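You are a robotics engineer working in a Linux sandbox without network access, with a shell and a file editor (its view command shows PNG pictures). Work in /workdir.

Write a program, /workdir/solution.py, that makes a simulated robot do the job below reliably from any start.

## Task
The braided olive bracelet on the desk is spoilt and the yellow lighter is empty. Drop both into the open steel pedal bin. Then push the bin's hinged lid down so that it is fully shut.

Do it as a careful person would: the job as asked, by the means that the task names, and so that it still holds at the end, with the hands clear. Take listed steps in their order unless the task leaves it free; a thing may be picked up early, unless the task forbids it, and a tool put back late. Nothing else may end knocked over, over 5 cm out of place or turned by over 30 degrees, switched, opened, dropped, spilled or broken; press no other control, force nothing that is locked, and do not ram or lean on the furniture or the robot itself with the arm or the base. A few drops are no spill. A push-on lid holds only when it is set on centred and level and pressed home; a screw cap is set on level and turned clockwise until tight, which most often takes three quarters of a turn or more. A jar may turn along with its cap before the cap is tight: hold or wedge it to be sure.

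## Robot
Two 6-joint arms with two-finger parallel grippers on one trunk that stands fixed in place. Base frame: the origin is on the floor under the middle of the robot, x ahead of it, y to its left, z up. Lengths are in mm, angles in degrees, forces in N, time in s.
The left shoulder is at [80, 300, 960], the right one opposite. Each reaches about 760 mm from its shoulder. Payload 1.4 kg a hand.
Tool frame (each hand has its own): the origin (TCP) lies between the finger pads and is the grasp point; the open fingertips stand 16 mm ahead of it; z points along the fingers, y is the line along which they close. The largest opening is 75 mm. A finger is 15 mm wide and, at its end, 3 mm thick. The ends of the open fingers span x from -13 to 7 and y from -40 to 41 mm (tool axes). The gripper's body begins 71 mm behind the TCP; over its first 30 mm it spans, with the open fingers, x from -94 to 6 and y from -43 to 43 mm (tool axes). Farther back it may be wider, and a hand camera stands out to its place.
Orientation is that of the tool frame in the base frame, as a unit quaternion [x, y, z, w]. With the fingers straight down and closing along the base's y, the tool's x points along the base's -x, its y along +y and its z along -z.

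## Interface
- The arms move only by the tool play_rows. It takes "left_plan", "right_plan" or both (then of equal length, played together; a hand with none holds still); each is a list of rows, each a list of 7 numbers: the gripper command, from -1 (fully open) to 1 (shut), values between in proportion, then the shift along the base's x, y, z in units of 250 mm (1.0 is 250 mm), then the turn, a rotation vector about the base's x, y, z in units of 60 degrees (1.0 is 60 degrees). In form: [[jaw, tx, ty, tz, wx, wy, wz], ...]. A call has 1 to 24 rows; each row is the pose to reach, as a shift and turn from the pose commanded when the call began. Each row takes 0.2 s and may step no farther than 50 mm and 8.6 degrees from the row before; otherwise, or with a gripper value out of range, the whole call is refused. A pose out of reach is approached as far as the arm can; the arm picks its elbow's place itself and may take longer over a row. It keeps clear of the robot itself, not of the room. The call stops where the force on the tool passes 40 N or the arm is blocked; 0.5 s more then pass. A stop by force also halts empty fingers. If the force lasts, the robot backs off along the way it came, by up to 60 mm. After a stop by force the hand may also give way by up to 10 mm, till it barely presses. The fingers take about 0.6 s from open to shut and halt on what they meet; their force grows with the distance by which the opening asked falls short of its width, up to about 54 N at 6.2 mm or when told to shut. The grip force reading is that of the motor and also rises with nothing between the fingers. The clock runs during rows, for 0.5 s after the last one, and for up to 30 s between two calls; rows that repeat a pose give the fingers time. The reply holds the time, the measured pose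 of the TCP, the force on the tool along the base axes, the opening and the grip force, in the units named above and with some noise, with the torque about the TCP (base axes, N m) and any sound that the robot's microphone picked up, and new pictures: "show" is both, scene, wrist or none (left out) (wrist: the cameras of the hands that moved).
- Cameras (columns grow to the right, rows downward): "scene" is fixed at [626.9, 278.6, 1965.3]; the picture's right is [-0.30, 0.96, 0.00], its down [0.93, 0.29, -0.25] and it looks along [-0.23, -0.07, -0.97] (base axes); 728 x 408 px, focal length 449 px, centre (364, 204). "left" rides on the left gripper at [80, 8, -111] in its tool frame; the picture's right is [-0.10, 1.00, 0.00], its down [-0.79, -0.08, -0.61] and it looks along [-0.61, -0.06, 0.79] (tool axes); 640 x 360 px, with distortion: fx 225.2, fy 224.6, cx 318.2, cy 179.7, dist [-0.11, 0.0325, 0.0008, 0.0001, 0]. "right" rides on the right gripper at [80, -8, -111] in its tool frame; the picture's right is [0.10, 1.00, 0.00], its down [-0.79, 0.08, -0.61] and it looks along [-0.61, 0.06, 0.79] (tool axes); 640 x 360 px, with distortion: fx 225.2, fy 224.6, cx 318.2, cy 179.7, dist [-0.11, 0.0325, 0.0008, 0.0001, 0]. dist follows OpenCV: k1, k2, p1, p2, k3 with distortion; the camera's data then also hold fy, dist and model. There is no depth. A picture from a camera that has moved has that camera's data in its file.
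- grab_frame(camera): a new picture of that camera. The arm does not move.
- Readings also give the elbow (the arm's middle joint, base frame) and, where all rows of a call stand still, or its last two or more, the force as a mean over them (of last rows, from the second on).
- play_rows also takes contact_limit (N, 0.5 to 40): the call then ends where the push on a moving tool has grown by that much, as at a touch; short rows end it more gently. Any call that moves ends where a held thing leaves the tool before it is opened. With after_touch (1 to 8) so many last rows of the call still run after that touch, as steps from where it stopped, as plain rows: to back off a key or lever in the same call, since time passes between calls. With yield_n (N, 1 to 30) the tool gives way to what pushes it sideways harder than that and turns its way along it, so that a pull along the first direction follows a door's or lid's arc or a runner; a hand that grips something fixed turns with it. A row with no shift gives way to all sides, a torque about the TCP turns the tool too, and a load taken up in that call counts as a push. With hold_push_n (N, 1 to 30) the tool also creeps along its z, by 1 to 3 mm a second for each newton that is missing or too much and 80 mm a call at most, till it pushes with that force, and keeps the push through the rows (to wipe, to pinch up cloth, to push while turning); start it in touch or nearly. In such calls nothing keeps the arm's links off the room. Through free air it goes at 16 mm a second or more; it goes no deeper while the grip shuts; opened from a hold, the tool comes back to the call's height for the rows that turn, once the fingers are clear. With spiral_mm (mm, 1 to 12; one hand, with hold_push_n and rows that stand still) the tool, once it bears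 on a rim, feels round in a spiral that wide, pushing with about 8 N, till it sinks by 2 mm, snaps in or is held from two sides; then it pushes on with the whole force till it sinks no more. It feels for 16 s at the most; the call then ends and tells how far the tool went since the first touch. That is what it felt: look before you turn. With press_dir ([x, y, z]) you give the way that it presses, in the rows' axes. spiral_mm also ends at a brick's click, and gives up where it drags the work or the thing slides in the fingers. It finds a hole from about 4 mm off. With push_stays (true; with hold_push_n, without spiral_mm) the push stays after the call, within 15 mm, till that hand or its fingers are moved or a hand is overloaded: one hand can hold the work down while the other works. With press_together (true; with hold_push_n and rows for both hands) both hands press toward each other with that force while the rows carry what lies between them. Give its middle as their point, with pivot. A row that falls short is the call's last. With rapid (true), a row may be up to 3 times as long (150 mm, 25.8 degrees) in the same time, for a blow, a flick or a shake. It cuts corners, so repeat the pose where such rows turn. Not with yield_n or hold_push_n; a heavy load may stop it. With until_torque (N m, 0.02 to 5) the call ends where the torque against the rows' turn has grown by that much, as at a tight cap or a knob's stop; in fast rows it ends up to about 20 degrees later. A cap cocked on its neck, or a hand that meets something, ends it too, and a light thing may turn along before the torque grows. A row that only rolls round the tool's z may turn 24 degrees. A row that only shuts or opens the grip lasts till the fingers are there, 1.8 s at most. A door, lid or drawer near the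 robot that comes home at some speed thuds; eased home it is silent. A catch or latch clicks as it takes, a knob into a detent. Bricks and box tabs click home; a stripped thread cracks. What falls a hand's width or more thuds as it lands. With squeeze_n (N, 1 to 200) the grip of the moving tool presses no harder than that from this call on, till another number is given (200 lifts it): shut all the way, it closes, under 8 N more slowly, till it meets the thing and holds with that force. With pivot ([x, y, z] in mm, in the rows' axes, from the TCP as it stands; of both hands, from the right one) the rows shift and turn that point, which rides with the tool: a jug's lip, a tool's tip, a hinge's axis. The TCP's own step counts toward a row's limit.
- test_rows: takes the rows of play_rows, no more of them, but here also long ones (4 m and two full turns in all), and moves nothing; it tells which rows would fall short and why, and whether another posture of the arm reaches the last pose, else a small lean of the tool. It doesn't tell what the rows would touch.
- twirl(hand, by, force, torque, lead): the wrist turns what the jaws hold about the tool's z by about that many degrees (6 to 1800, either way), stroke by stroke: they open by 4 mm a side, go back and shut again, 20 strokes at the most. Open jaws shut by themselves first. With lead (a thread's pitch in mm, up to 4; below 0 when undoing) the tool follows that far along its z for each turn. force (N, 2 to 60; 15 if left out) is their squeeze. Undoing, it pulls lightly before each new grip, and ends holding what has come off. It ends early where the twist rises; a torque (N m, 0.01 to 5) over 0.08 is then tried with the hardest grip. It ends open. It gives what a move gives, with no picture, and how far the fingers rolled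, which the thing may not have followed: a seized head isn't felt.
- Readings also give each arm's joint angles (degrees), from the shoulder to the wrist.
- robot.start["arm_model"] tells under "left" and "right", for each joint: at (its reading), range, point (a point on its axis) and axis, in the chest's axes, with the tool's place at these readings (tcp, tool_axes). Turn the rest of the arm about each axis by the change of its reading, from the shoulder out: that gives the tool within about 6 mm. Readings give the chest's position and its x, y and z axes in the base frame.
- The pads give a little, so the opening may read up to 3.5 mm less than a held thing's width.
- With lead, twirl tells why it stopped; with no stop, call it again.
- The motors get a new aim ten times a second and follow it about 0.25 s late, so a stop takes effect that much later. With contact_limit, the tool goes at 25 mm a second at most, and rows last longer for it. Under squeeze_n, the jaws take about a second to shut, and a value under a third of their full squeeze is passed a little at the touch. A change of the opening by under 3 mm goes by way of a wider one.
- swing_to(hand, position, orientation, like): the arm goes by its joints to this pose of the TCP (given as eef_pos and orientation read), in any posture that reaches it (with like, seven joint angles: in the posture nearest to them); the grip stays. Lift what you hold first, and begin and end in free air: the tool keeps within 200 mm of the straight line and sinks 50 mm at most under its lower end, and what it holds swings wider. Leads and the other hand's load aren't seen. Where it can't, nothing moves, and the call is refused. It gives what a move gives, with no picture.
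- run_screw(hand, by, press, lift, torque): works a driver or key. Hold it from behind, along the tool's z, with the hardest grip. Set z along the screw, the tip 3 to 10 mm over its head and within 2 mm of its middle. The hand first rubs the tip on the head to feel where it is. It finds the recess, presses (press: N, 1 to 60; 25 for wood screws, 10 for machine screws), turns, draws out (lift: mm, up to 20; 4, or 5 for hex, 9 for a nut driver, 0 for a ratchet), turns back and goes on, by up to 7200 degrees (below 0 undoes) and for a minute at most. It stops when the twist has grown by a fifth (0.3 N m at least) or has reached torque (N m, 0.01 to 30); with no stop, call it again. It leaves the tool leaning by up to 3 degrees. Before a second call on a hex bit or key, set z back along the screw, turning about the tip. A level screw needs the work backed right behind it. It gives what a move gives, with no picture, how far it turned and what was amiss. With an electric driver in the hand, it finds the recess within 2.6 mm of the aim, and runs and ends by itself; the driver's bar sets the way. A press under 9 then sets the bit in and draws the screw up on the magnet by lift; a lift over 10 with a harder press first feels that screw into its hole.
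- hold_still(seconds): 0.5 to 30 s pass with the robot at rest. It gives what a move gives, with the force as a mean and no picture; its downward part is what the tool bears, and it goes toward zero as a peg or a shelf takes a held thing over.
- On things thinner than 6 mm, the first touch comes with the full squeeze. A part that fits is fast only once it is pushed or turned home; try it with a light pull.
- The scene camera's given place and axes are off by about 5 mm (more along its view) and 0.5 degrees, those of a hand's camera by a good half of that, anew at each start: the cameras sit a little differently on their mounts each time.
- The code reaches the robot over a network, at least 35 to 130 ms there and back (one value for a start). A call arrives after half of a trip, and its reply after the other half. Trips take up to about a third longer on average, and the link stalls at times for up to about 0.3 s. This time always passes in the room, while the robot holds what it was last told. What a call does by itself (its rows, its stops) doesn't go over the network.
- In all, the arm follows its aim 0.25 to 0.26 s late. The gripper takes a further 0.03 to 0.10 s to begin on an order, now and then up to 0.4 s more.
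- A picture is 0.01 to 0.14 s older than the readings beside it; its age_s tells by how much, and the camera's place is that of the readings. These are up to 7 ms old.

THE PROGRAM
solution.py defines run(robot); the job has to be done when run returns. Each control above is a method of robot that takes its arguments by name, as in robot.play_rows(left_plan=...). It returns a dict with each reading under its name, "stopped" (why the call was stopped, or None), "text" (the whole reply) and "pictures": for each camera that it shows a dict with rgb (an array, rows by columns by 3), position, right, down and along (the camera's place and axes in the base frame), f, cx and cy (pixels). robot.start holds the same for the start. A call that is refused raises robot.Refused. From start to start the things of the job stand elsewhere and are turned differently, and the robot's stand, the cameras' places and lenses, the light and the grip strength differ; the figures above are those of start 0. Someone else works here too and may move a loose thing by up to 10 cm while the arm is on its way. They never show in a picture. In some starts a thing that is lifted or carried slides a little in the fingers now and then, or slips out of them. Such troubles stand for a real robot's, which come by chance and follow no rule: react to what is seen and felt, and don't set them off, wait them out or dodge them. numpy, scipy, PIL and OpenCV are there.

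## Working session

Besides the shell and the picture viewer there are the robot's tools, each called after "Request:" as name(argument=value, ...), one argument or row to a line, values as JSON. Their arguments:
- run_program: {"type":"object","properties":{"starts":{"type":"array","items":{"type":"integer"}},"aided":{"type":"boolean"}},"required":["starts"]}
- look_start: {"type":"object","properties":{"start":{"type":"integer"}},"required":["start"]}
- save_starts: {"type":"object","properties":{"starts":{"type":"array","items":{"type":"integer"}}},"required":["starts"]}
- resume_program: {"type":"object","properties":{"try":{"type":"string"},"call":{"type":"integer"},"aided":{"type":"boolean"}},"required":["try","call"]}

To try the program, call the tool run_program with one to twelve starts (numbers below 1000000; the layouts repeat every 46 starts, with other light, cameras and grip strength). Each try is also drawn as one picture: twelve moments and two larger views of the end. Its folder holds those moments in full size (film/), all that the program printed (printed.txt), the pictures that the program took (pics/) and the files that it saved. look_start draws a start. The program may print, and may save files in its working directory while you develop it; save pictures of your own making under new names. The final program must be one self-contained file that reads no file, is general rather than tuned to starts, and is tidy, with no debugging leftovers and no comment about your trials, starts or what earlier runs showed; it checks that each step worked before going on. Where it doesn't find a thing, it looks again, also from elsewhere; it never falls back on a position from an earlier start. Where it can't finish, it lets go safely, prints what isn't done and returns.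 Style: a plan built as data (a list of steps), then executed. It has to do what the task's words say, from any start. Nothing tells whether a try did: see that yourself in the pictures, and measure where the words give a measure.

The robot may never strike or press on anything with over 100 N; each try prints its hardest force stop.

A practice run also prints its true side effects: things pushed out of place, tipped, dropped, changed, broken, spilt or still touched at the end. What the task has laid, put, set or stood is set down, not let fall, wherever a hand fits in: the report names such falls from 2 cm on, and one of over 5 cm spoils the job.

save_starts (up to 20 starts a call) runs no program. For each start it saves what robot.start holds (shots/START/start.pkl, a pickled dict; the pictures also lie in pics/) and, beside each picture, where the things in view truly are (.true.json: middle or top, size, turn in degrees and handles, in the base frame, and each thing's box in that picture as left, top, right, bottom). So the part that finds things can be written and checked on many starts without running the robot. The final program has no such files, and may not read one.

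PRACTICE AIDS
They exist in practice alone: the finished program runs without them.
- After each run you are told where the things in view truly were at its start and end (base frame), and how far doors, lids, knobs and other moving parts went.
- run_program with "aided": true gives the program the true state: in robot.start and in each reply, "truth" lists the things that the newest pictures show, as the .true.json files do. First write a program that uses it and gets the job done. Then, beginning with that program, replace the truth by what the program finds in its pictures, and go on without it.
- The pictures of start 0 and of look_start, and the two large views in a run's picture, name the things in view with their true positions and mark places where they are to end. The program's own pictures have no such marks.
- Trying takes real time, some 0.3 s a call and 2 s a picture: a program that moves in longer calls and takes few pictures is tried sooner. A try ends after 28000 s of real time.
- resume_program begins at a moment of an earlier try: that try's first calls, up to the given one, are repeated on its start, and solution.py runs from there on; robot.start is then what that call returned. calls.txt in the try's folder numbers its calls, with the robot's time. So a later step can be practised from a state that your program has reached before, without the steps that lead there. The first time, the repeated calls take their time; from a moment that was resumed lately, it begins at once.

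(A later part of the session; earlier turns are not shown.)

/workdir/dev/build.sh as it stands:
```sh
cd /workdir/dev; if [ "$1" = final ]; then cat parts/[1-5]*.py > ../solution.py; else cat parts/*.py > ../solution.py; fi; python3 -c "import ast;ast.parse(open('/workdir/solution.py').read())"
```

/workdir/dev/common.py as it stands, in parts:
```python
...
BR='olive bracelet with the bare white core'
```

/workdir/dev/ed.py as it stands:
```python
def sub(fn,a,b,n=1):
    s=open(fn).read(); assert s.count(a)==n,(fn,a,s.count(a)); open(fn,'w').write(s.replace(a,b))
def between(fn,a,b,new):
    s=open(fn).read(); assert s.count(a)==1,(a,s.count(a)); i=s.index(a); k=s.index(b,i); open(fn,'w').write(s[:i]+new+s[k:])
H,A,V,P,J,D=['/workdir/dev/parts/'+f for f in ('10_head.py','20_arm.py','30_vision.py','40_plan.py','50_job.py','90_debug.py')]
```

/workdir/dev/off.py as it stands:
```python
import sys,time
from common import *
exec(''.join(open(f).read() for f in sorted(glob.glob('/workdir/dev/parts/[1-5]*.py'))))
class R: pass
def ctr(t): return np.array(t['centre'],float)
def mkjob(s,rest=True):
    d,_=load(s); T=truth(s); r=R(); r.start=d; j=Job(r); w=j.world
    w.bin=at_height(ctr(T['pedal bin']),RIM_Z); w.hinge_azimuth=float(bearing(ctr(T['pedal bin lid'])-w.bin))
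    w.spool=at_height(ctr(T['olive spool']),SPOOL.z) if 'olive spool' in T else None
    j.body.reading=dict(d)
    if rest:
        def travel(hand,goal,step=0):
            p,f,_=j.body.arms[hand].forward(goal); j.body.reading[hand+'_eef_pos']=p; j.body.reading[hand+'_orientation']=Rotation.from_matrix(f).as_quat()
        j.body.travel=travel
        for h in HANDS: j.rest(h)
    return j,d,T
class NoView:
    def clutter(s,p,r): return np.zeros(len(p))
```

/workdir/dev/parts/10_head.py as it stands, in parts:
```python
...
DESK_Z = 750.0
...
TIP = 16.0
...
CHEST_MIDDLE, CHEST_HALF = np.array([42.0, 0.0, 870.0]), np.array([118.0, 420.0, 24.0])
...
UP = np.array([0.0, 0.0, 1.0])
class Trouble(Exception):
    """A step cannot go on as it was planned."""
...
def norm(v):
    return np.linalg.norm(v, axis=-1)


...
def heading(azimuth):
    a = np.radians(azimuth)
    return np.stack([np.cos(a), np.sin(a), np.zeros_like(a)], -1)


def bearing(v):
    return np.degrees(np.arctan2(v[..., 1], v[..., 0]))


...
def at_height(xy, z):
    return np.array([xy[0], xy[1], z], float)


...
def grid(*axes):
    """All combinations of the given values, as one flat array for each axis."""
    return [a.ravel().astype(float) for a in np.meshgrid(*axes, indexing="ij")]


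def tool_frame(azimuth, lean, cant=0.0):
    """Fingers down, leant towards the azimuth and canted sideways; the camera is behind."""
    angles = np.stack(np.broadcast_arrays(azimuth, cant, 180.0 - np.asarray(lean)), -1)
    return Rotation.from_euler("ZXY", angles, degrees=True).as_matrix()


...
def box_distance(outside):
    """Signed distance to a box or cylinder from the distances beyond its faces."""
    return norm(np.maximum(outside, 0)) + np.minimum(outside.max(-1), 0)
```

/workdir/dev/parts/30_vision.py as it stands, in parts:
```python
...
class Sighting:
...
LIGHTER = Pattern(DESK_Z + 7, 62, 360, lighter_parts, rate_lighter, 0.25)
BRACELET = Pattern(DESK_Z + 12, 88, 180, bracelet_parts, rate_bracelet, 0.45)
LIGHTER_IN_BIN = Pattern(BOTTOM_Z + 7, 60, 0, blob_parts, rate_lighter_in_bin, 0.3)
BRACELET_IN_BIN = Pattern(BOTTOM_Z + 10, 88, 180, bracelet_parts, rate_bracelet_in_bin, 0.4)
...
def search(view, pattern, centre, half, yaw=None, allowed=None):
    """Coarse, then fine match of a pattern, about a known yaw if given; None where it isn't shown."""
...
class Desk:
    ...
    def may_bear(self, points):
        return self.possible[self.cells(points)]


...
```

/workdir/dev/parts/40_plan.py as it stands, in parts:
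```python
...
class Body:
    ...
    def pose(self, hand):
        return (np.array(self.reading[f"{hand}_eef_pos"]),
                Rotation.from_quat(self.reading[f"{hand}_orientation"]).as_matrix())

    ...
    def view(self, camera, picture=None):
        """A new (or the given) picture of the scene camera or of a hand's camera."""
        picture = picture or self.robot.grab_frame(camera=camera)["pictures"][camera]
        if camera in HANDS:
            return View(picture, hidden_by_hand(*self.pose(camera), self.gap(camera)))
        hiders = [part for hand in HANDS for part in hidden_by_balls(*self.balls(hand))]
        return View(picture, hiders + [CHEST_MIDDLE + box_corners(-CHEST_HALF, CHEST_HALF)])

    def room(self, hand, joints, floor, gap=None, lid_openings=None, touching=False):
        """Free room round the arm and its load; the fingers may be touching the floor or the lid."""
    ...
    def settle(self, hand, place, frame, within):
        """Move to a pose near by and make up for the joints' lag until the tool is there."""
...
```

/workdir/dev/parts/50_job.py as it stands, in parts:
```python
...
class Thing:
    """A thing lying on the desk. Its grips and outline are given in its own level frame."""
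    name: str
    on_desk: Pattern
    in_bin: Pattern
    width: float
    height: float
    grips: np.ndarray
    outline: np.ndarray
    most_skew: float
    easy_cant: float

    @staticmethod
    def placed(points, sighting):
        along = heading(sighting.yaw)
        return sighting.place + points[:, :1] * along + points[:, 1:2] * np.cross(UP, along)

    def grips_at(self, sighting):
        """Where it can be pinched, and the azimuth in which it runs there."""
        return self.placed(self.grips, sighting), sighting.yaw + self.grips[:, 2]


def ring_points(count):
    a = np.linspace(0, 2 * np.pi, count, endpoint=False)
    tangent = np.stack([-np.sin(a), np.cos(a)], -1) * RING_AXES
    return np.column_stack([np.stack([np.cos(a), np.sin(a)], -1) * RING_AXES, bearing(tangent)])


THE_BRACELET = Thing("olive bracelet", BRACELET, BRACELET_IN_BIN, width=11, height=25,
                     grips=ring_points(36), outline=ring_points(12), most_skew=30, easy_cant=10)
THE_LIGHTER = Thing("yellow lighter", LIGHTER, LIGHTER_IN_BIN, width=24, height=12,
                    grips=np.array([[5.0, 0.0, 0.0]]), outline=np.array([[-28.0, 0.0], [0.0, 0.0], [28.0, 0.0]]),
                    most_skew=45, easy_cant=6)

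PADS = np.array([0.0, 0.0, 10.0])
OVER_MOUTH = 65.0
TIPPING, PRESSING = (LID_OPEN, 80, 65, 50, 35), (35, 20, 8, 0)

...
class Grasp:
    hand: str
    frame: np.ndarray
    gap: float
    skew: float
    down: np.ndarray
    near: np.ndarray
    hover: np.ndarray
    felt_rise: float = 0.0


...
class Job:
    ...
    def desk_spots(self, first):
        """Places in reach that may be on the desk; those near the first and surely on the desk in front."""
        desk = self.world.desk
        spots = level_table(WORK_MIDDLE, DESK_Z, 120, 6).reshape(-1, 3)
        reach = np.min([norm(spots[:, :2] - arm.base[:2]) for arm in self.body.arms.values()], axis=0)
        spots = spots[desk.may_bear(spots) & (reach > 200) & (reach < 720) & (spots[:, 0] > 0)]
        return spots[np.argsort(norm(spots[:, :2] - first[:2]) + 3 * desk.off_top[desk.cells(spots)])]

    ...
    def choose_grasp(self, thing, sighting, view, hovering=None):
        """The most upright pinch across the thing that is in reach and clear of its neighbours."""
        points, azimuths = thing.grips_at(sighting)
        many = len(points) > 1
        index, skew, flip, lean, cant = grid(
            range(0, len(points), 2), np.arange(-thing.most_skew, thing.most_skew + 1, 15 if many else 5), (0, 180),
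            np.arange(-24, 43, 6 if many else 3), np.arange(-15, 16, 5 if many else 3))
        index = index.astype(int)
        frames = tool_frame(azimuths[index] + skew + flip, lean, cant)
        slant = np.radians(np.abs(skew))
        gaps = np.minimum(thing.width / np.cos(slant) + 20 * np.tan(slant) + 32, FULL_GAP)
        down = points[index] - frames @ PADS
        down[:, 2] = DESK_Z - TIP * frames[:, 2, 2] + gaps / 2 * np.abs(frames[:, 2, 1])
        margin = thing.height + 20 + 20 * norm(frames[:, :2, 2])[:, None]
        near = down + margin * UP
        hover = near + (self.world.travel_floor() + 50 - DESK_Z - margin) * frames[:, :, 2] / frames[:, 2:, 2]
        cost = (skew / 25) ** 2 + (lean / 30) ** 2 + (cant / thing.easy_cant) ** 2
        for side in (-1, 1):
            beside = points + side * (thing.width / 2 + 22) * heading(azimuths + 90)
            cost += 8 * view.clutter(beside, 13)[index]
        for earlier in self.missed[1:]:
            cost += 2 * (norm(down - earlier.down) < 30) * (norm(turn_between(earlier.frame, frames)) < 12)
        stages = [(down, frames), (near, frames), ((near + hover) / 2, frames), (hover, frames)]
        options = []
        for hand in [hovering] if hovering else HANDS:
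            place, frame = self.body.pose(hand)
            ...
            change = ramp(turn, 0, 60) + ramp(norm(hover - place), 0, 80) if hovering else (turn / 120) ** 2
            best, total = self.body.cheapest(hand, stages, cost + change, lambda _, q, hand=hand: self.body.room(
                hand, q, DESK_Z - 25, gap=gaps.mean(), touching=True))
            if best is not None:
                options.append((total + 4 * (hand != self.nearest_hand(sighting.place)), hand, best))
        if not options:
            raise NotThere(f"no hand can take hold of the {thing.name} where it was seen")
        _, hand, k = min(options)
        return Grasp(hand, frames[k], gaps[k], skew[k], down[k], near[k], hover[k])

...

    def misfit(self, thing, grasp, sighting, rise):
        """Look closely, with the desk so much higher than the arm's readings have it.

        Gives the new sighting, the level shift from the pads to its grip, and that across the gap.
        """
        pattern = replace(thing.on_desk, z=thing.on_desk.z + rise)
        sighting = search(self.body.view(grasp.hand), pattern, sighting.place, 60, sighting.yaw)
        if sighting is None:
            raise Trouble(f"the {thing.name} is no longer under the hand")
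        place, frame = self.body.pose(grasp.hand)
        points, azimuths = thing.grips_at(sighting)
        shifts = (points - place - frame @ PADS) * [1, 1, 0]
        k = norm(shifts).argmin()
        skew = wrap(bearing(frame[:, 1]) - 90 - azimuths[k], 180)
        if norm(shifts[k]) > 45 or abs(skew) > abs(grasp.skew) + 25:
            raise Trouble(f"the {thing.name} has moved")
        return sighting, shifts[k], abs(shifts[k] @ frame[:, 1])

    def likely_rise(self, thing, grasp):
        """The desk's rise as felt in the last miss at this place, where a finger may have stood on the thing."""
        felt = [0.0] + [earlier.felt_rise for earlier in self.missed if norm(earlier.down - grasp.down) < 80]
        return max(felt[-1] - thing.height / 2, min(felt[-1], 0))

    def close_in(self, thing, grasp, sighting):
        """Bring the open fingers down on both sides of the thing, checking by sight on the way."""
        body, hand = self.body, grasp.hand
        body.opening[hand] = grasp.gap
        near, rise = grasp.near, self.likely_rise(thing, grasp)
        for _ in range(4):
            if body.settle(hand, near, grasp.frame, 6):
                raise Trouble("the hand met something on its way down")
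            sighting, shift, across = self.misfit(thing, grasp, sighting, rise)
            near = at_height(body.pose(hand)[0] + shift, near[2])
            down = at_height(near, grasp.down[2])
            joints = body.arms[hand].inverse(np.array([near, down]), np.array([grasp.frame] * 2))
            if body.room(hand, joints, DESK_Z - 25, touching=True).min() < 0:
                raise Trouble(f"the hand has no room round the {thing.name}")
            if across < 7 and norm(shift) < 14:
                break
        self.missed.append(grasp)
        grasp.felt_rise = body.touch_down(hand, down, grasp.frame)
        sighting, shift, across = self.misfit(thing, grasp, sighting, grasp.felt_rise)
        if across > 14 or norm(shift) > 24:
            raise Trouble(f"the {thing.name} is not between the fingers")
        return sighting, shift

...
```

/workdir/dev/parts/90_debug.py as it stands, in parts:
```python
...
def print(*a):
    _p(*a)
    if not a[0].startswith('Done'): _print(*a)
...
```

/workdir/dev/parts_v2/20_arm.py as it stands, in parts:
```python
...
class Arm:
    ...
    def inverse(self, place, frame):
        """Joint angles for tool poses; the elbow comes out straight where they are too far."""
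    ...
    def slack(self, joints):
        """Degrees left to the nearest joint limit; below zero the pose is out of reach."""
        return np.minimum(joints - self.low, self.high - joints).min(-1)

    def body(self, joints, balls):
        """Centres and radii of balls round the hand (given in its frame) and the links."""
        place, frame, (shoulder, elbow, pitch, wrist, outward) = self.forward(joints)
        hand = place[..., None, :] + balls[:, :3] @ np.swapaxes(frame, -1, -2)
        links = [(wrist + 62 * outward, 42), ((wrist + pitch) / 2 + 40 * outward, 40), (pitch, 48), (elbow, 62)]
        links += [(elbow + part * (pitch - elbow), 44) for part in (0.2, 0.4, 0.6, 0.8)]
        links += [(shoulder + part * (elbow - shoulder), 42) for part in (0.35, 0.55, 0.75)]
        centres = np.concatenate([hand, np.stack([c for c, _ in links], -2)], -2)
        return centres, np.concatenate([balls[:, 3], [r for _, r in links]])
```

View /workdir/view/a.png

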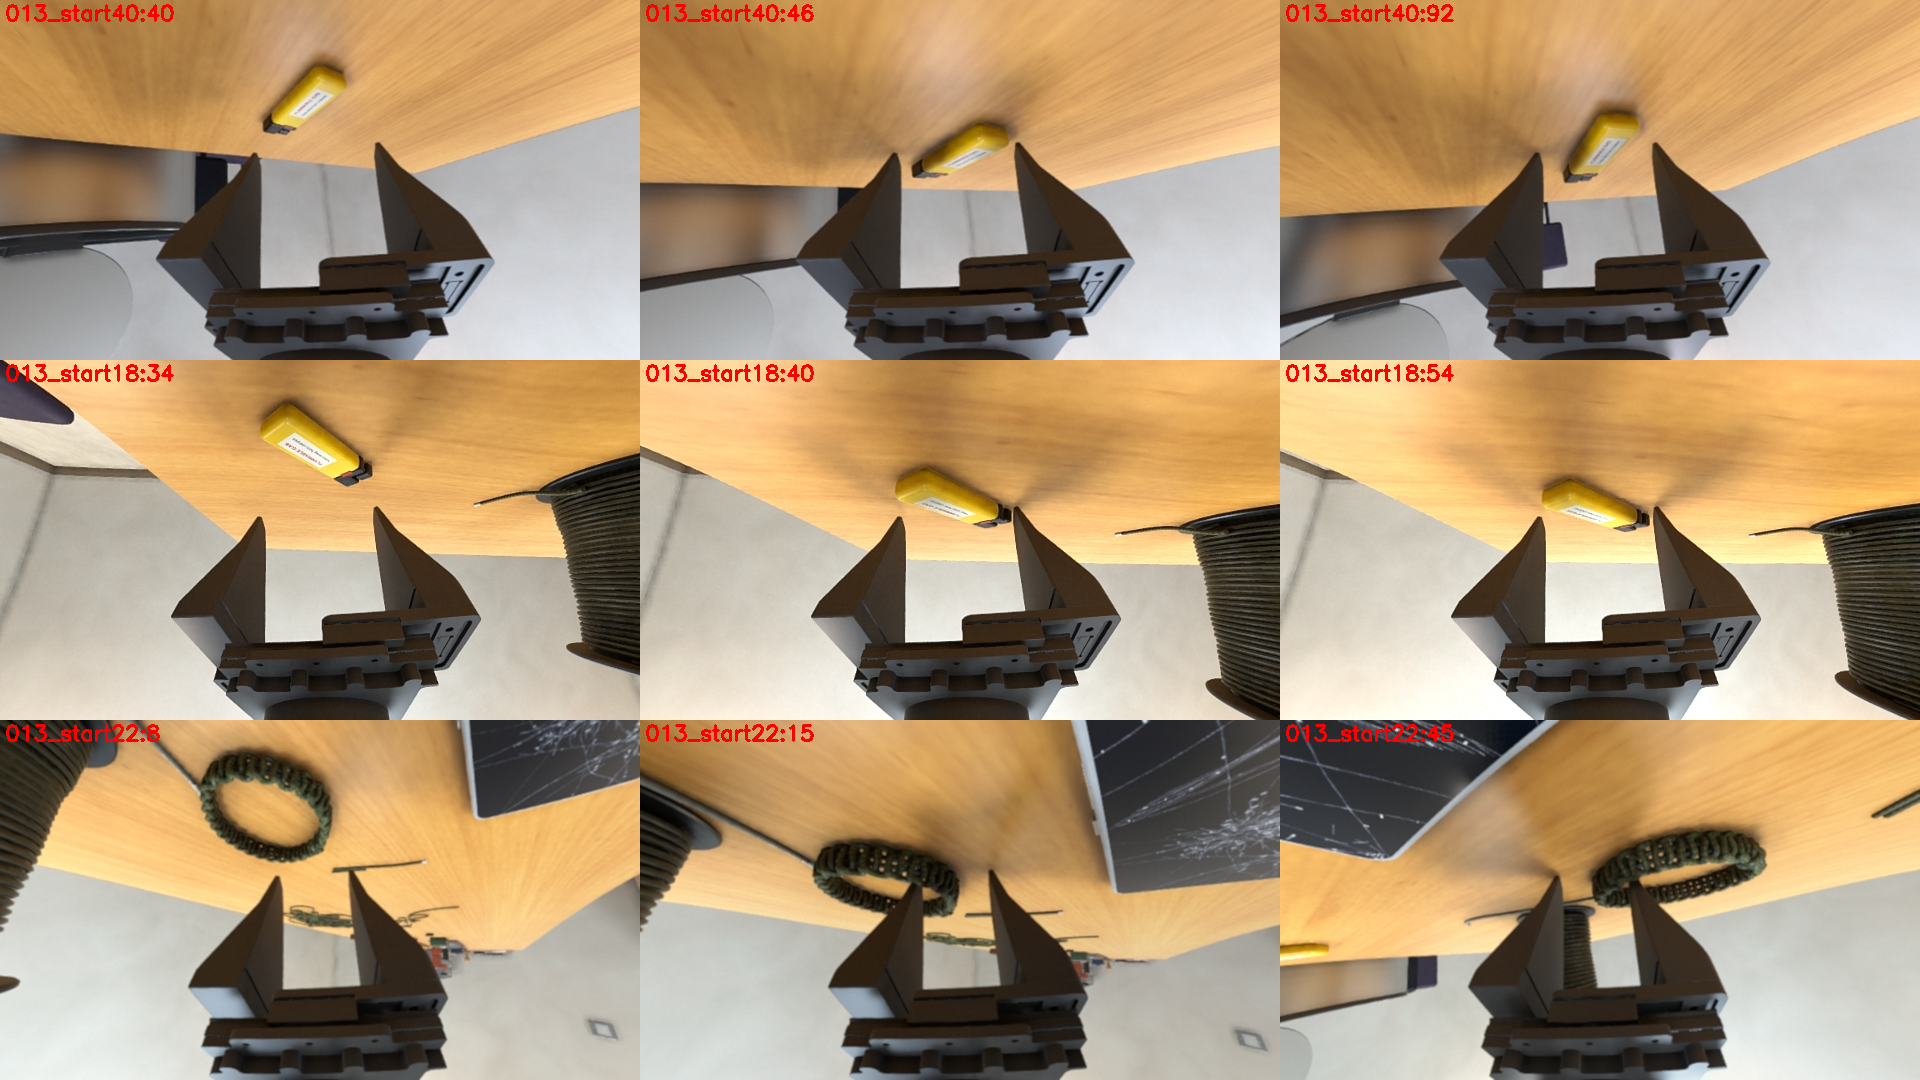

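```bash
cd /workdir/dev; python3 - <<'E'
from ed import *
sub(J,'''    def misfit(self, thing, grasp, sighting, rise):
        """Look closely, with the desk so much higher than the arm's readings have it.
''','''    def misfit(self, thing, grasp, sighting, view, rise):
        """Find the thing in a close view, with the desk so much higher than the arm's readings have it.
''')
sub(J,'search(self.body.view(grasp.hand), pattern, sighting.place, 60, sighting.yaw)','search(view, pattern, sighting.place, 60, sighting.yaw)')
sub(J,'''            sighting, shift, across = self.misfit(thing, grasp, sighting, rise)
''','''            view = body.view(hand)
            sighting, shift, across = self.misfit(thing, grasp, sighting, view, rise)
''')
sub(J,'self.misfit(thing, grasp, sighting, grasp.felt_rise)','self.misfit(thing, grasp, sighting, view, grasp.felt_rise)')
E
cat > o3.py <<'E'
from off import *
j,d,T=mkjob(3); arm=j.body.arms['left']; print(arm.low,arm.high,arm.upper,arm.fore,arm.wrist_length,arm.tcp,arm.shoulder_offset)
j.world.spool=None; j.world.bin=np.array([0,-2000,825.])
def reach(yaw,leans,cants,skews,grips):
    g,skew,flip,lean,cant=grid(grips,skews,(0,180),leans,cants)
    fr=tool_frame(yaw+skew+flip,lean,cant); gaps=np.minimum(24/np.cos(np.radians(skew))+20*np.tan(np.radians(abs(skew)))+32,75)
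    for r in range(760,600,-5):
        down=arm.base*[1,1,0]+[r,0,0]+g[:,None]*heading(yaw)-fr@PADS; down[:,2]=DESK_Z-TIP*fr[:,2,2]+gaps/2*abs(fr[:,2,1])
        ok=np.ones(len(g),bool)
        for dz in (0,45): ok&=arm.slack(arm.inverse(down+dz*UP,fr))>0
        if ok.any():
            q=arm.inverse(down[ok],fr[ok])
            if (j.body.room('left',q,DESK_Z-25,gap=70,touching=True)>9).any(): return r
for name,a in dict(now=(range(30,43,3),range(-15,16,3),range(-45,46,5),[5]),lean48=(range(30,49,3),range(-15,16,3),range(-45,46,5),[5]),
    grips=(range(30,49,3),range(-15,16,3),range(-45,46,5),[-15,5,25]),cant9=(range(30,49,3),range(-9,10,3),range(-45,46,5),[-15,5,25]),skew55=(range(30,49,3),range(-12,13,3),range(-55,56,5),[-15,5,25])).items():
    print(name,[reach(float(y),*a) for y in (0,30,60,75,90,105,120,150,180)])
E
python3 o3.py
```

```text
[-135.          -84.           16.          -70.25366424  -70.
 -114.        ] [135.         114.         157.25366424  97.74633576  70.
 114.        ] 263.99157183516303 252.25393951334044 73.96240965616403 [4.40029141e+01 1.18534785e-02 1.66257505e+02] 20.00024999843751
now [665, 665, 670, 670, 660, 670, 675, 675, 675]
lean48 [685, 690, 690, 690, 675, 690, 695, 695, 695]
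grips [705, 705, 700, 690, 675, 695, 705, 715, 715]
cant9 [700, 700, 695, 680, 665, 685, 700, 710, 710]
skew55 [705, 700, 695, 690, 680, 695, 700, 710, 715]
```

```bash
cd /workdir/dev; python3 - <<'E'
from ed import *
sub(A,'''    def body(self, joints, balls):''','''    def within_reach(self, place, frame):
        """The place, drawn back towards the base as far as is needed for the elbow to stay bent."""
        places = place - np.arange(0, 80, 2.0)[:, None] * heading(bearing(place - self.base))
        return places[np.argmax(self.inverse(places, frame[None].repeat(len(places), 0))[:, 2] >= self.low[2])]

    def body(self, joints, balls):''')
sub(J,'''    """A thing lying on the desk. Its grips and outline are given in its own level frame."""''',
'''    """A thing lying on the desk. Its outline and grips (x, y, azimuth, cost) are in its own level frame."""''')
sub(J,'''    most_skew: float
    easy_cant: float
''','''    skews: np.ndarray
    cants: np.ndarray
    easy_cant: float
''')
sub(J,'''RING_AXES, bearing(tangent)])''','''RING_AXES, bearing(tangent), 0 * a])''')
between(J,'THE_BRACELET = Thing(','PADS = ','''THE_BRACELET = Thing("olive bracelet", BRACELET, BRACELET_IN_BIN, width=11, height=25,
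                     grips=ring_points(24), outline=ring_points(12),
                     skews=np.arange(-30, 31, 15), cants=np.arange(-15, 16, 5), easy_cant=10)
THE_LIGHTER = Thing("yellow lighter", LIGHTER, LIGHTER_IN_BIN, width=24, height=12,
                    grips=np.array([[4, 0, 0, 0], [-14, 0, 0, 5], [22, 0, 0, 4]]),
                    outline=np.array([[-28, 0], [0, 0], [28, 0]]),
                    skews=np.arange(-45, 46, 5), cants=np.arange(-15, 16, 3), easy_cant=6)

''')
between(J,'        many = len(points) > 1','        index = index.astype(int)','''        index, skew, flip, lean, cant = grid(range(len(points)), thing.skews, (0, 180),
                                             (*range(-24, 25, 6), *range(30, 49, 3)), thing.cants)
''')
sub(J,'''        cost = (skew / 25) ** 2 + (lean / 30) ** 2 + (cant / thing.easy_cant) ** 2
''','''        cost = (thing.grips[index, 3] + (skew / 25) ** 2 + (cant / thing.easy_cant) ** 2
                + (lean / 30) ** 2 + (np.maximum(lean - 42, 0) / 3) ** 2)
''')
between(J,'''        body, hand = self.body, grasp.hand
        body.opening[hand] = grasp.gap
''','''        self.missed.append(grasp)''','''        body, hand = self.body, grasp.hand
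        arm, near, rise = body.arms[hand], grasp.near, self.likely_rise(thing, grasp)
        body.opening[hand] = grasp.gap
        for _ in range(4):
            if body.settle(hand, near, grasp.frame, 6):
                raise Trouble("the hand met something on its way down")
            view = body.view(hand)
            sighting, shift, across = self.misfit(thing, grasp, sighting, view, rise)
            down = arm.within_reach(at_height(body.pose(hand)[0] + shift, grasp.down[2]), grasp.frame)
            near = at_height(down, near[2])
            joints = arm.inverse(np.array([near, down]), np.array([grasp.frame] * 2))
            if body.room(hand, joints, DESK_Z - 25, touching=True).min() < 0:
                raise Trouble(f"the hand has no room round the {thing.name}")
            if across < 7 and norm(shift) < 14:
                break
''')
sub(J,'''        spots = spots[desk.may_bear(spots) & (reach > 200) & (reach < 720) & (spots[:, 0] > 0)]
''','''        off_chest = box_distance((np.abs(spots - CHEST_MIDDLE) - CHEST_HALF)[:, :2])
        spots = spots[desk.may_bear(spots) & (spots[:, 0] > 0) & (off_chest > 60) & (reach < 720)]
''')
E
grep -n "def misfit" -A18 parts/50_job.py; cat > o4.py <<'E'
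from off import *
import sys,time
for s in map(int,sys.argv[1:]):
    j,d,T=mkjob(s); out=[]
    for name,th in ((BR,THE_BRACELET),('yellow lighter',THE_LIGHTER)):
        t=T[name]; c=ctr(t); base=j.body.arms['left'].base; u=heading(bearing(c-base))
        for push in (0,30,60,90):
            sg=Sighting(at_height(c+push*u,th.on_desk.z),t.get('turn',t.get('turned',0)),1); t0=time.time()
            try:
                g=j.choose_grasp(th,sg,NoView()); q=j.body.arms[g.hand].inverse(g.down,g.frame)
                out.append('%d:%s l%d c%d s%d e%d o%d'%(norm((sg.place-base)[:2]),g.hand[0],np.degrees(np.arcsin(-g.frame[2,0])),np.degrees(np.arcsin(g.frame[2,1])),g.skew,q[2],norm((g.down+g.frame@PADS-sg.place)[:2])))
            except Trouble: out.append('%d:NONE'%norm((sg.place-base)[:2]))
        out.append('\n   ')
    print(s,' | '.join(out),'%.1f'%(time.time()-t0))
print(t)
E
python3 o4.py 1 35 19 > /tmp/a.txt & python3 o4.py 3 13 22 > /tmp/b.txt; wait; cat /tmp/a.txt /tmp/b.txt
```

```text
293:    def misfit(self, thing, grasp, sighting, view, rise):
294-        """Find the thing in a close view, with the desk so much higher than the arm's readings have it.
295-
296-        Gives the new sighting, the level shift from the pads to its grip, and that across the gap.
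297-        """
298-        pattern = replace(thing.on_desk, z=thing.on_desk.z + rise)
299-        sighting = search(view, pattern, sighting.place, 60, sighting.yaw)
300-        if sighting is None:
301-            raise Trouble(f"the {thing.name} is no longer under the hand")
302-        place, frame = self.body.pose(grasp.hand)
303-        points, azimuths = thing.grips_at(sighting)
304-        shifts = (points - place - frame @ PADS) * [1, 1, 0]
305-        k = norm(shifts).argmin()
306-        skew = wrap(bearing(frame[:, 1]) - 90 - azimuths[k], 180)
307-        if norm(shifts[k]) > 45 or abs(skew) > abs(grasp.skew) + 25:
308-            raise Trouble(f"the {thing.name} has moved")
309-        return sighting, shifts[k], abs(shifts[k] @ frame[:, 1])
310-
311-    def likely_rise(self, thing, grasp):
1 576:l l24 c0 s0 e47 o50 | 606:l l30 c0 s0 e44 o50 | 636:l l35 c-5 s0 e44 o50 | 666:l l38 c-5 s-15 e39 o52 | 
    | 640:l l41 c-3 s-10 e36 o4 | 670:l l44 c-9 s-5 e24 o4 | 700:l l47 c-9 s-10 e21 o14 | 730:NONE | 
    0.2
35 636:l l36 c0 s-15 e46 o52 | 666:l l38 c-5 s-15 e38 o52 | 696:l l40 c-14 s-15 e38 o54 | 726:l l43 c-14 s-30 e23 o54 | 
    | 644:l l41 c-3 s-5 e34 o4 | 674:l l44 c-3 s-5 e33 o14 | 704:l l46 c-11 s5 e19 o14 | 734:NONE | 
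    0.2
19 509:l l5 c5 s0 e57 o50 | 539:l l-5 c4 s0 e61 o55 | 569:l l-17 c5 s-15 e59 o55 | 599:l l-17 c5 s-15 e45 o55 | 
    | 646:l l41 c-3 s-5 e31 o4 | 676:l l44 c-3 s-10 e31 o14 | 706:l l45 c-14 s5 e19 o14 | 736:NONE | 
    0.2
{'name': 'yellow lighter', 'centre': [682.0, 122.0, 756.0], 'size': [80.0, 24.0, 12.0], 'yaw': 114.0, 'tilt': 0, 'foot_top_z': [750.0, 761.0], 'box': [333, 333, 359, 350]}
3 404:l l6 c0 s0 e80 o45 | 434:l l6 c0 s0 e80 o50 | 464:l l0 c5 s0 e73 o52 | 494:l l-12 c0 s0 e78 o54 | 
    | 614:l l39 c0 s-5 e44 o4 | 644:l l41 c-3 s-5 e33 o4 | 674:l l44 c-3 s-5 e32 o14 | 704:l l46 c-12 s0 e18 o14 | 
    0.2
13 493:l l5 c-5 s0 e64 o52 | 523:l l-11 c-5 s0 e68 o54 | 553:l l-5 c-9 s15 e62 o55 | 583:l l-11 c-14 s30 e50 o54 | 
    | 608:l l36 c0 s-5 e40 o4 | 638:l l41 c-3 s-5 e37 o4 | 668:l l44 c-6 s-10 e23 o4 | 698:l l47 c-8 s-5 e23 o14 | 
    0.2
22 642:l l36 c0 s-15 e43 o52 | 672:l l38 c-5 s-15 e34 o52 | 702:l l40 c-14 s-15 e34 o54 | 732:l l45 c-14 s-30 e27 o54 | 
    | 462:l l11 c0 s0 e62 o4 | 492:l l11 c0 s0 e48 o4 | 522:l l18 c0 s0 e46 o4 | 552:l l24 c0 s0 e43 o4 | 
    0.8
{'name': 'yellow lighter', 'centre': [502.0, 165.0, 756.0], 'size': [80.0, 24.0, 12.0], 'yaw': 31.0, 'tilt': 0, 'foot_top_z': [750.0, 761.0], 'box': [374, 249, 383, 270]}
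```

```bash
cd /workdir/dev; python3 - <<'E'
from ed import *
sub(J,'''        k = norm(shifts).argmin()
''','''        k = np.where(thing.grips[:, 3] <= thing.grips[grasp.grip, 3], norm(shifts), np.inf).argmin()
''')
sub(J,'''    hand: str
    frame''','''    hand: str
    grip: int
    frame''')
sub(J,'return Grasp(hand, frames[k],','return Grasp(hand, index[k], frames[k],')
E
bash build.sh
```

```text
(no output)
```

Request:
run_program(
  starts=[3,18,40,15,47,49,59,81,38,37,44,7],
  aided=true,
)

```text
start 3: the program ran to its end; ended at 107 s after 69 calls; force stops 0; side effects: none; picture: runs/014_start3/film.png
truly, at the start (base frame, mm): olive bracelet with the bare white core middle [465.0, 303.0, 760.0], turned 174.0 degrees; pedal bin middle [530.0, -200.0, 652.0], turned 145.0 degrees; yellow lighter middle [654.0, 141.0, 756.0], turned -29.0 degrees; pedal bin lid middle [446.0, -321.0, 954.0], turned to 93.6 degrees (shut 0.0, open 94.0); bracelet tail middle [507.0, 414.0, 752.0]; cracked phone middle [441.0, 465.0, 754.0], turned -92.0 degrees; olive spool middle [647.0, 317.0, 818.0], turned -90.0 degrees; lighter button middle [619.0, 153.0, 755.0], slid to -0.0 (shut 0.0, open 4.0); loose spool end middle [678.0, 267.0, 755.0]; cord offcut middle [587.0, 597.0, 752.0]; cord offcut middle [624.0, 593.0, 752.0]
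truly, at the end (base frame, mm): pedal bin middle [530.0, -200.0, 652.0], turned 145.0 degrees; yellow lighter middle [541.0, -156.0, 510.0], turned -70.0 degrees; pedal bin lid middle [531.0, -199.0, 843.0], turned to -0.0 degrees (shut 0.0, open 94.0); cracked phone middle [439.0, 468.0, 754.0], turned -93.0 degrees; olive spool middle [647.0, 317.0, 818.0], turned -90.0 degrees; loose spool end middle [678.0, 267.0, 755.0]
truly, parts that move: pedal bin lid turns from 0 (shut) to 94 (open) degrees: 93.6 at the start, -0 to 94 on the way, -0 at the end; lighter button slides from 0 (shut) to 4 (open) mm: -0 at the start, -0 to -0 on the way, -0 at the end; pedal turns from 0 (shut) to 6 (open) degrees: -0 at the start, -0 to -0 on the way, -0 at the end

start 18: the program ran to its end; ended at 96 s after 61 calls; force stops 0; side effects: none; picture: runs/014_start18/film.png
truly, at the start (base frame, mm): olive bracelet with the bare white core middle [544.0, 347.0, 760.0], turned -90.0 degrees; pedal bin middle [530.0, -200.0, 652.0], turned 145.0 degrees; yellow lighter middle [641.0, 82.0, 756.0], turned -132.0 degrees; pedal bin lid middle [445.0, -321.0, 954.0], turned to 94.0 degrees (shut 0.0, open 94.0); cracked phone middle [441.0, 465.0, 754.0], turned -92.0 degrees; bracelet tail middle [503.0, 465.0, 752.0]; cord offcut middle [587.0, 597.0, 752.0]; olive spool middle [647.0, 317.0, 818.0], turned -90.0 degrees; loose spool end middle [678.0, 267.0, 755.0]
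truly, at the end (base frame, mm): pedal bin middle [530.0, -200.0, 652.0], turned 145.0 degrees; yellow lighter middle [520.0, -178.0, 510.0], turned -177.0 degrees; pedal bin lid middle [531.0, -199.0, 843.0], turned to -0.0 degrees (shut 0.0, open 94.0); cracked phone middle [441.0, 465.0, 754.0], turned -92.0 degrees; olive spool middle [647.0, 317.0, 818.0], turned -90.0 degrees; loose spool end middle [678.0, 267.0, 755.0]
truly, parts that move: pedal bin lid turns from 0 (shut) to 94 (open) degrees: 94 at the start, -0 to 94 on the way, -0 at the end; lighter button slides from 0 (shut) to 4 (open) mm: -0 at the start, -0 to -0 on the way, -0 at the end; pedal turns from 0 (shut) to 6 (open) degrees: -0 at the start, -0 to -0 on the way, -0 at the end

start 40: the program ran to its end; ended at 114 s after 71 calls; force stops 0; side effects: none; picture: runs/014_start40/film.png
truly, at the start (base frame, mm): olive bracelet with the bare white core middle [464.0, 306.0, 760.0], turned -171.0 degrees; pedal bin middle [480.0, -200.0, 652.0], turned 145.0 degrees; yellow lighter middle [583.0, 55.0, 756.0], turned 96.0 degrees; pedal bin lid middle [395.0, -321.0, 954.0], turned to 94.0 degrees (shut 0.0, open 94.0); olive spool middle [597.0, 317.0, 818.0], turned -90.0 degrees; cracked phone middle [391.0, 465.0, 754.0], turned -92.0 degrees; bracelet tail middle [573.0, 366.0, 752.0]; loose spool end middle [628.0, 267.0, 755.0]; lighter button middle [593.0, 20.0, 755.0], slid to -0.0 (shut 0.0, open 4.0); cord offcut middle [537.0, 597.0, 752.0]; cord offcut middle [574.0, 593.0, 752.0]; black chair middle [498.0, -265.0, 414.0], turned -180.0 degrees; pedal middle [566.0, -77.0, 519.0], turned to -0.0 degrees (shut 0.0, open 6.0)
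truly, at the end (base frame, mm): pedal bin middle [480.0, -200.0, 652.0], turned 145.0 degrees; yellow lighter middle [502.0, -179.0, 510.0], turned 131.0 degrees; pedal bin lid middle [481.0, -199.0, 843.0], turned to -0.0 degrees (shut 0.0, open 94.0); cracked phone middle [391.0, 465.0, 754.0], turned -92.0 degrees; olive spool middle [597.0, 317.0, 818.0], turned -90.0 degrees
truly, parts that move: pedal bin lid turns from 0 (shut) to 94 (open) degrees: 94 at the start, -0 to 94 on the way, -0 at the end; lighter button slides from 0 (shut) to 4 (open) mm: -0 at the start, -0 to -0 on the way, -0 at the end; pedal turns from 0 (shut) to 6 (open) degrees: -0 at the start, -0 to -0 on the way, -0 at the end
Trying again: the yellow lighter has moved.

start 15: the program ran to its end; ended at 107 s after 65 calls; force stops 0; side effects: none; picture: runs/014_start15/film.png
truly, at the start (base frame, mm): olive bracelet with the bare white core middle [634.0, 455.0, 760.0], turned -150.0 degrees; pedal bin middle [530.0, -200.0, 652.0], turned 145.0 degrees; yellow lighter middle [614.0, 32.0, 756.0], turned 110.0 degrees; pedal bin lid middle [445.0, -321.0, 954.0], turned to 94.0 degrees (shut 0.0, open 94.0); cracked phone middle [441.0, 465.0, 754.0], turned -92.0 degrees; cord offcut middle [587.0, 597.0, 752.0]; cord offcut middle [624.0, 593.0, 752.0]; olive spool middle [647.0, 317.0, 818.0], turned -90.0 degrees; bracelet tail middle [714.0, 550.0, 752.0]; loose spool end middle [678.0, 267.0, 755.0]
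truly, at the end (base frame, mm): pedal bin middle [530.0, -200.0, 652.0], turned 145.0 degrees; yellow lighter middle [503.0, -219.0, 510.0], turned 152.0 degrees; pedal bin lid middle [531.0, -199.0, 843.0], turned to -0.0 degrees (shut 0.0, open 94.0); cracked phone middle [441.0, 465.0, 754.0], turned -92.0 degrees; olive spool middle [647.0, 317.0, 818.0], turned -90.0 degrees
truly, parts that move: pedal bin lid turns from 0 (shut) to 94 (open) degrees: 94 at the start, -0 to 94 on the way, -0 at the end; lighter button slides from 0 (shut) to 4 (open) mm: -0 at the start, -0 to -0 on the way, -0 at the end

start 47: the program ran to its end; ended at 108 s after 66 calls; force stops 0; side effects: none; picture: runs/014_start47/film.png
truly, at the start (base frame, mm): olive bracelet with the bare white core middle [614.0, 458.0, 760.0], turned -37.0 degrees; pedal bin middle [530.0, -200.0, 652.0], turned 145.0 degrees; yellow lighter middle [654.0, 61.0, 756.0], turned 55.0 degrees; pedal bin lid middle [445.0, -321.0, 954.0], turned to 94.0 degrees (shut 0.0, open 94.0); cracked phone middle [441.0, 465.0, 754.0], turned -92.0 degrees; bracelet tail middle [513.0, 477.0, 752.0]; cord offcut middle [587.0, 597.0, 752.0]; cord offcut middle [624.0, 593.0, 752.0]; olive spool middle [647.0, 317.0, 818.0], turned -90.0 degrees; loose spool end middle [678.0, 267.0, 755.0]
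truly, at the end (base frame, mm): pedal bin middle [530.0, -200.0, 652.0], turned 145.0 degrees; yellow lighter middle [560.0, -211.0, 519.0], turned -100.0 degrees; pedal bin lid middle [531.0, -199.0, 843.0], turned to -0.0 degrees (shut 0.0, open 94.0); cracked phone middle [441.0, 465.0, 754.0], turned -92.0 degrees; olive spool middle [647.0, 317.0, 818.0], turned -90.0 degrees; loose spool end middle [678.0, 267.0, 755.0]
truly, parts that move: pedal bin lid turns from 0 (shut) to 94 (open) degrees: 94 at the start, -0 to 94 on the way, -0 at the end; lighter button slides from 0 (shut) to 4 (open) mm: -0 at the start, -0 to -0 on the way, -0 at the end

start 49: the program ran to its end; ended at 94 s after 61 calls; force stops 0; side effects: none; picture: runs/014_start49/film.png
truly, at the start (base frame, mm): olive bracelet with the bare white core middle [465.0, 303.0, 760.0], turned 174.0 degrees; pedal bin middle [530.0, -200.0, 652.0], turned 145.0 degrees; yellow lighter middle [654.0, 141.0, 756.0], turned -29.0 degrees; pedal bin lid middle [445.0, -321.0, 954.0], turned to 93.8 degrees (shut 0.0, open 94.0); bracelet tail middle [507.0, 414.0, 752.0]; cracked phone middle [441.0, 465.0, 754.0], turned -92.0 degrees; olive spool middle [647.0, 317.0, 818.0], turned -90.0 degrees; lighter button middle [619.0, 153.0, 755.0], slid to -0.0 (shut 0.0, open 4.0); loose spool end middle [678.0, 267.0, 755.0]; cord offcut middle [587.0, 597.0, 752.0]; cord offcut middle [624.0, 593.0, 752.0]
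truly, at the end (base frame, mm): pedal bin middle [530.0, -200.0, 652.0], turned 145.0 degrees; yellow lighter middle [524.0, -153.0, 521.0], turned -66.0 degrees; pedal bin lid middle [531.0, -199.0, 843.0], turned to -0.0 degrees (shut 0.0, open 94.0); cracked phone middle [441.0, 465.0, 754.0], turned -92.0 degrees; olive spool middle [647.0, 317.0, 818.0], turned -90.0 degrees; loose spool end middle [678.0, 267.0, 755.0]
truly, parts that move: pedal bin lid turns from 0 (shut) to 94 (open) degrees: 93.8 at the start, -0 to 94 on the way, -0 at the end; lighter button slides from 0 (shut) to 4 (open) mm: -0 at the start, -0 to -0 on the way, -0 at the end; pedal turns from 0 (shut) to 6 (open) degrees: -0 at the start, -0 to -0 on the way, -0 at the end

start 59: the program ran to its end; ended at 97 s after 58 calls; force stops 0; side effects: none; picture: runs/014_start59/film.png
truly, at the start (base frame, mm): olive bracelet with the bare white core middle [544.0, 397.0, 760.0], turned -90.0 degrees; pedal bin middle [530.0, -150.0, 652.0], turned 145.0 degrees; yellow lighter middle [640.0, 115.0, 756.0], turned -105.0 degrees; pedal bin lid middle [445.0, -271.0, 954.0], turned to 94.0 degrees (shut 0.0, open 94.0); cracked phone middle [441.0, 515.0, 754.0], turned -92.0 degrees; bracelet tail middle [503.0, 515.0, 752.0]; olive spool middle [647.0, 367.0, 818.0], turned -90.0 degrees; loose spool end middle [678.0, 317.0, 755.0]; black chair middle [548.0, -215.0, 414.0], turned -180.0 degrees
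truly, at the end (base frame, mm): pedal bin middle [530.0, -150.0, 652.0], turned 145.0 degrees; yellow lighter middle [532.0, -143.0, 519.0], turned -72.0 degrees; pedal bin lid middle [531.0, -149.0, 843.0], turned to -0.0 degrees (shut 0.0, open 94.0); cracked phone middle [441.0, 515.0, 754.0], turned -92.0 degrees; olive spool middle [647.0, 367.0, 818.0], turned -90.0 degrees; loose spool end middle [678.0, 317.0, 755.0]
truly, parts that move: pedal bin lid turns from 0 (shut) to 94 (open) degrees: 94 at the start, -0 to 94 on the way, -0 at the end; lighter button slides from 0 (shut) to 4 (open) mm: -0 at the start, -0 to -0 on the way, -0 at the end; pedal turns from 0 (shut) to 6 (open) degrees: -0 at the start, -0 to -0 on the way, -0 at the end

start 81: the program ran to its end; ended at 100 s after 65 calls; force stops 0; side effects: none; picture: runs/014_start81/film.png
truly, at the start (base frame, mm): olive bracelet with the bare white core middle [661.0, 510.0, 760.0], turned -38.0 degrees; pedal bin middle [580.0, -150.0, 652.0], turned 145.0 degrees; yellow lighter middle [695.0, 188.0, 756.0], turned 101.0 degrees; pedal bin lid middle [495.0, -271.0, 954.0], turned to 94.0 degrees (shut 0.0, open 94.0); cracked phone middle [491.0, 515.0, 754.0], turned -92.0 degrees; bracelet tail middle [561.0, 528.0, 752.0]; cord offcut middle [637.0, 647.0, 752.0]; olive spool middle [697.0, 367.0, 818.0], turned -90.0 degrees
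truly, at the end (base frame, mm): pedal bin middle [580.0, -150.0, 652.0], turned 145.0 degrees; yellow lighter middle [572.0, -171.0, 510.0], turned 87.0 degrees; pedal bin lid middle [581.0, -149.0, 843.0], turned to -0.0 degrees (shut 0.0, open 94.0); cracked phone middle [491.0, 515.0, 754.0], turned -92.0 degrees; olive spool middle [697.0, 367.0, 818.0], turned -90.0 degrees
truly, parts that move: pedal bin lid turns from 0 (shut) to 94 (open) degrees: 94 at the start, -0 to 94 on the way, -0 at the end; lighter button slides from 0 (shut) to 4 (open) mm: -0 at the start, -0 to -0 on the way, -0 at the end

start 38: the program ran to its end; ended at 120 s after 58 calls; force stops 0; side effects: none; picture: runs/014_start38/film.png
truly, at the start (base frame, mm): olive bracelet with the bare white core middle [281.0, 206.0, 760.0], turned -45.0 degrees; pedal bin middle [658.0, -191.0, 652.0], turned -170.0 degrees; yellow lighter middle [400.0, 147.0, 756.0], turned 94.0 degrees; pedal bin lid middle [684.0, -337.0, 954.0], turned to 94.0 degrees (shut 0.0, open 94.0); olive spool middle [375.0, 257.0, 818.0], turned -45.0 degrees; loose spool end middle [432.0, 244.0, 755.0]; lighter button middle [409.0, 112.0, 755.0], slid to -0.0 (shut 0.0, open 4.0); bracelet tail middle [168.0, 260.0, 752.0]; cracked phone middle [125.0, 216.0, 754.0], turned -47.0 degrees
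truly, at the end (base frame, mm): pedal bin middle [658.0, -191.0, 652.0], turned -170.0 degrees; yellow lighter middle [702.0, -105.0, 544.0], turned -154.0 degrees; pedal bin lid middle [658.0, -190.0, 843.0], turned to -0.0 degrees (shut 0.0, open 94.0); olive spool middle [375.0, 257.0, 818.0], turned -45.0 degrees; loose spool end middle [432.0, 244.0, 755.0]; cracked phone middle [125.0, 216.0, 754.0], turned -47.0 degrees; cord offcut middle [134.0, 413.0, 752.0]
truly, parts that move: pedal bin lid turns from 0 (shut) to 94 (open) degrees: 94 at the start, -0 to 94 on the way, -0 at the end; lighter button slides from 0 (shut) to 4 (open) mm: -0 at the start, -0 to -0 on the way, -0 at the end; phone side key slides from 0 (shut) to 2 (open) mm: -0 at the start, -0 to -0 on the way, -0 at the end; pedal turns from 0 (shut) to 6 (open) degrees: -0 at the start, -0 to -0 on the way, -0 at the end

start 37: the program ran to its end; ended at 120 s after 69 calls; force stops 0; side effects: none; picture: runs/014_start37/film.png
truly, at the start (base frame, mm): olive bracelet with the bare white core middle [120.0, 543.0, 760.0], turned 39.0 degrees; pedal bin middle [516.0, 233.0, 652.0], turned -170.0 degrees; yellow lighter middle [369.0, 499.0, 756.0], turned 59.0 degrees; pedal bin lid middle [542.0, 88.0, 954.0], turned to 94.0 degrees (shut 0.0, open 94.0); lighter button middle [356.0, 465.0, 755.0], slid to -0.0 (shut 0.0, open 4.0); bracelet tail middle [67.0, 445.0, 733.0]; pedal middle [490.0, 381.0, 519.0], turned to -0.0 degrees (shut 0.0, open 6.0); loose spool end middle [291.0, 668.0, 755.0]; olive spool middle [233.0, 682.0, 818.0], turned -45.0 degrees; black chair middle [575.0, 200.0, 414.0], turned -135.0 degrees
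truly, at the end (base frame, mm): pedal bin middle [516.0, 233.0, 652.0], turned -170.0 degrees; yellow lighter middle [517.0, 253.0, 510.0], turned 76.0 degrees; pedal bin lid middle [516.0, 234.0, 843.0], turned to -0.0 degrees (shut 0.0, open 94.0); olive spool middle [233.0, 682.0, 818.0], turned -45.0 degrees; loose spool end middle [291.0, 668.0, 755.0]; cracked phone middle [-17.0, 640.0, 754.0], turned -47.0 degrees
truly, parts that move: pedal bin lid turns from 0 (shut) to 94 (open) degrees: 94 at the start, -0 to 94 on the way, -0 at the end; lighter button slides from 0 (shut) to 4 (open) mm: -0 at the start, -0 to -0 on the way, -0 at the end; pedal turns from 0 (shut) to 6 (open) degrees: -0 at the start, -0 to -0 on the way, -0 at the end
Trying again: the yellow lighter has moved.

start 44: the program ran to its end; ended at 128 s after 71 calls; force stops 0; side effects: none; picture: runs/014_start44/film.png
truly, at the start (base frame, mm): olive bracelet with the bare white core middle [230.0, 378.0, 760.0], turned 49.0 degrees; pedal bin middle [658.0, -120.0, 652.0], turned -170.0 degrees; yellow lighter middle [329.0, 33.0, 756.0], turned -86.0 degrees; pedal bin lid middle [684.0, -266.0, 954.0], turned to 94.0 degrees (shut 0.0, open 94.0); olive spool middle [375.0, 328.0, 818.0], turned -45.0 degrees; bracelet tail middle [171.0, 339.0, 752.0]; cracked phone middle [125.0, 287.0, 754.0], turned -47.0 degrees; lighter button middle [320.0, 68.0, 755.0], slid to -0.0 (shut 0.0, open 4.0)
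truly, at the end (base frame, mm): pedal bin middle [658.0, -120.0, 652.0], turned -170.0 degrees; yellow lighter middle [726.0, -108.0, 510.0], turned 27.0 degrees; pedal bin lid middle [658.0, -119.0, 843.0], turned to -0.0 degrees (shut 0.0, open 94.0); olive spool middle [375.0, 328.0, 818.0], turned -45.0 degrees; loose spool end middle [432.0, 315.0, 755.0]; cracked phone middle [125.0, 287.0, 754.0], turned -47.0 degrees
truly, parts that move: pedal bin lid turns from 0 (shut) to 94 (open) degrees: 94 at the start, -0 to 94 on the way, -0 at the end; lighter button slides from 0 (shut) to 4 (open) mm: -0 at the start, -0 to -0 on the way, -0 at the end; phone side key slides from 0 (shut) to 2 (open) mm: -0 at the start, -0 to -0 on the way, -0 at the end; pedal turns from 0 (shut) to 6 (open) degrees: -0 at the start, -0 to -0 on the way, -0 at the end

start 7: the program ran to its end; ended at 114 s after 65 calls; force stops 0; side effects: none; picture: runs/014_start7/film.png
truly, at the start (base frame, mm): olive bracelet with the bare white core middle [461.0, 341.0, 760.0], turned -8.0 degrees; pedal bin middle [480.0, -150.0, 652.0], turned 145.0 degrees; yellow lighter middle [568.0, 133.0, 756.0], turned 116.0 degrees; pedal bin lid middle [395.0, -271.0, 954.0], turned to 93.9 degrees (shut 0.0, open 94.0); bracelet tail middle [340.0, 316.0, 748.0]; olive spool middle [597.0, 367.0, 818.0], turned -90.0 degrees; cracked phone middle [391.0, 515.0, 754.0], turned -92.0 degrees; loose spool end middle [628.0, 317.0, 755.0]; cord offcut middle [537.0, 647.0, 752.0]; cord offcut middle [574.0, 643.0, 752.0]; black chair middle [498.0, -215.0, 414.0], turned -180.0 degrees
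truly, at the end (base frame, mm): pedal bin middle [480.0, -150.0, 652.0], turned 145.0 degrees; yellow lighter middle [482.0, -128.0, 510.0], turned 100.0 degrees; pedal bin lid middle [481.0, -149.0, 843.0], turned to -0.0 degrees (shut 0.0, open 94.0); cracked phone middle [391.0, 515.0, 754.0], turned -92.0 degrees; olive spool middle [597.0, 367.0, 818.0], turned -90.0 degrees; loose spool end middle [628.0, 317.0, 755.0]
truly, parts that move: pedal bin lid turns from 0 (shut) to 94 (open) degrees: 93.9 at the start, -0 to 94 on the way, -0 at the end; lighter button slides from 0 (shut) to 4 (open) mm: -0 at the start, -0 to -0 on the way, -0 at the end; pedal turns from 0 (shut) to 6 (open) degrees: -0 at the start, -0 to -0 on the way, -0 at the end
```

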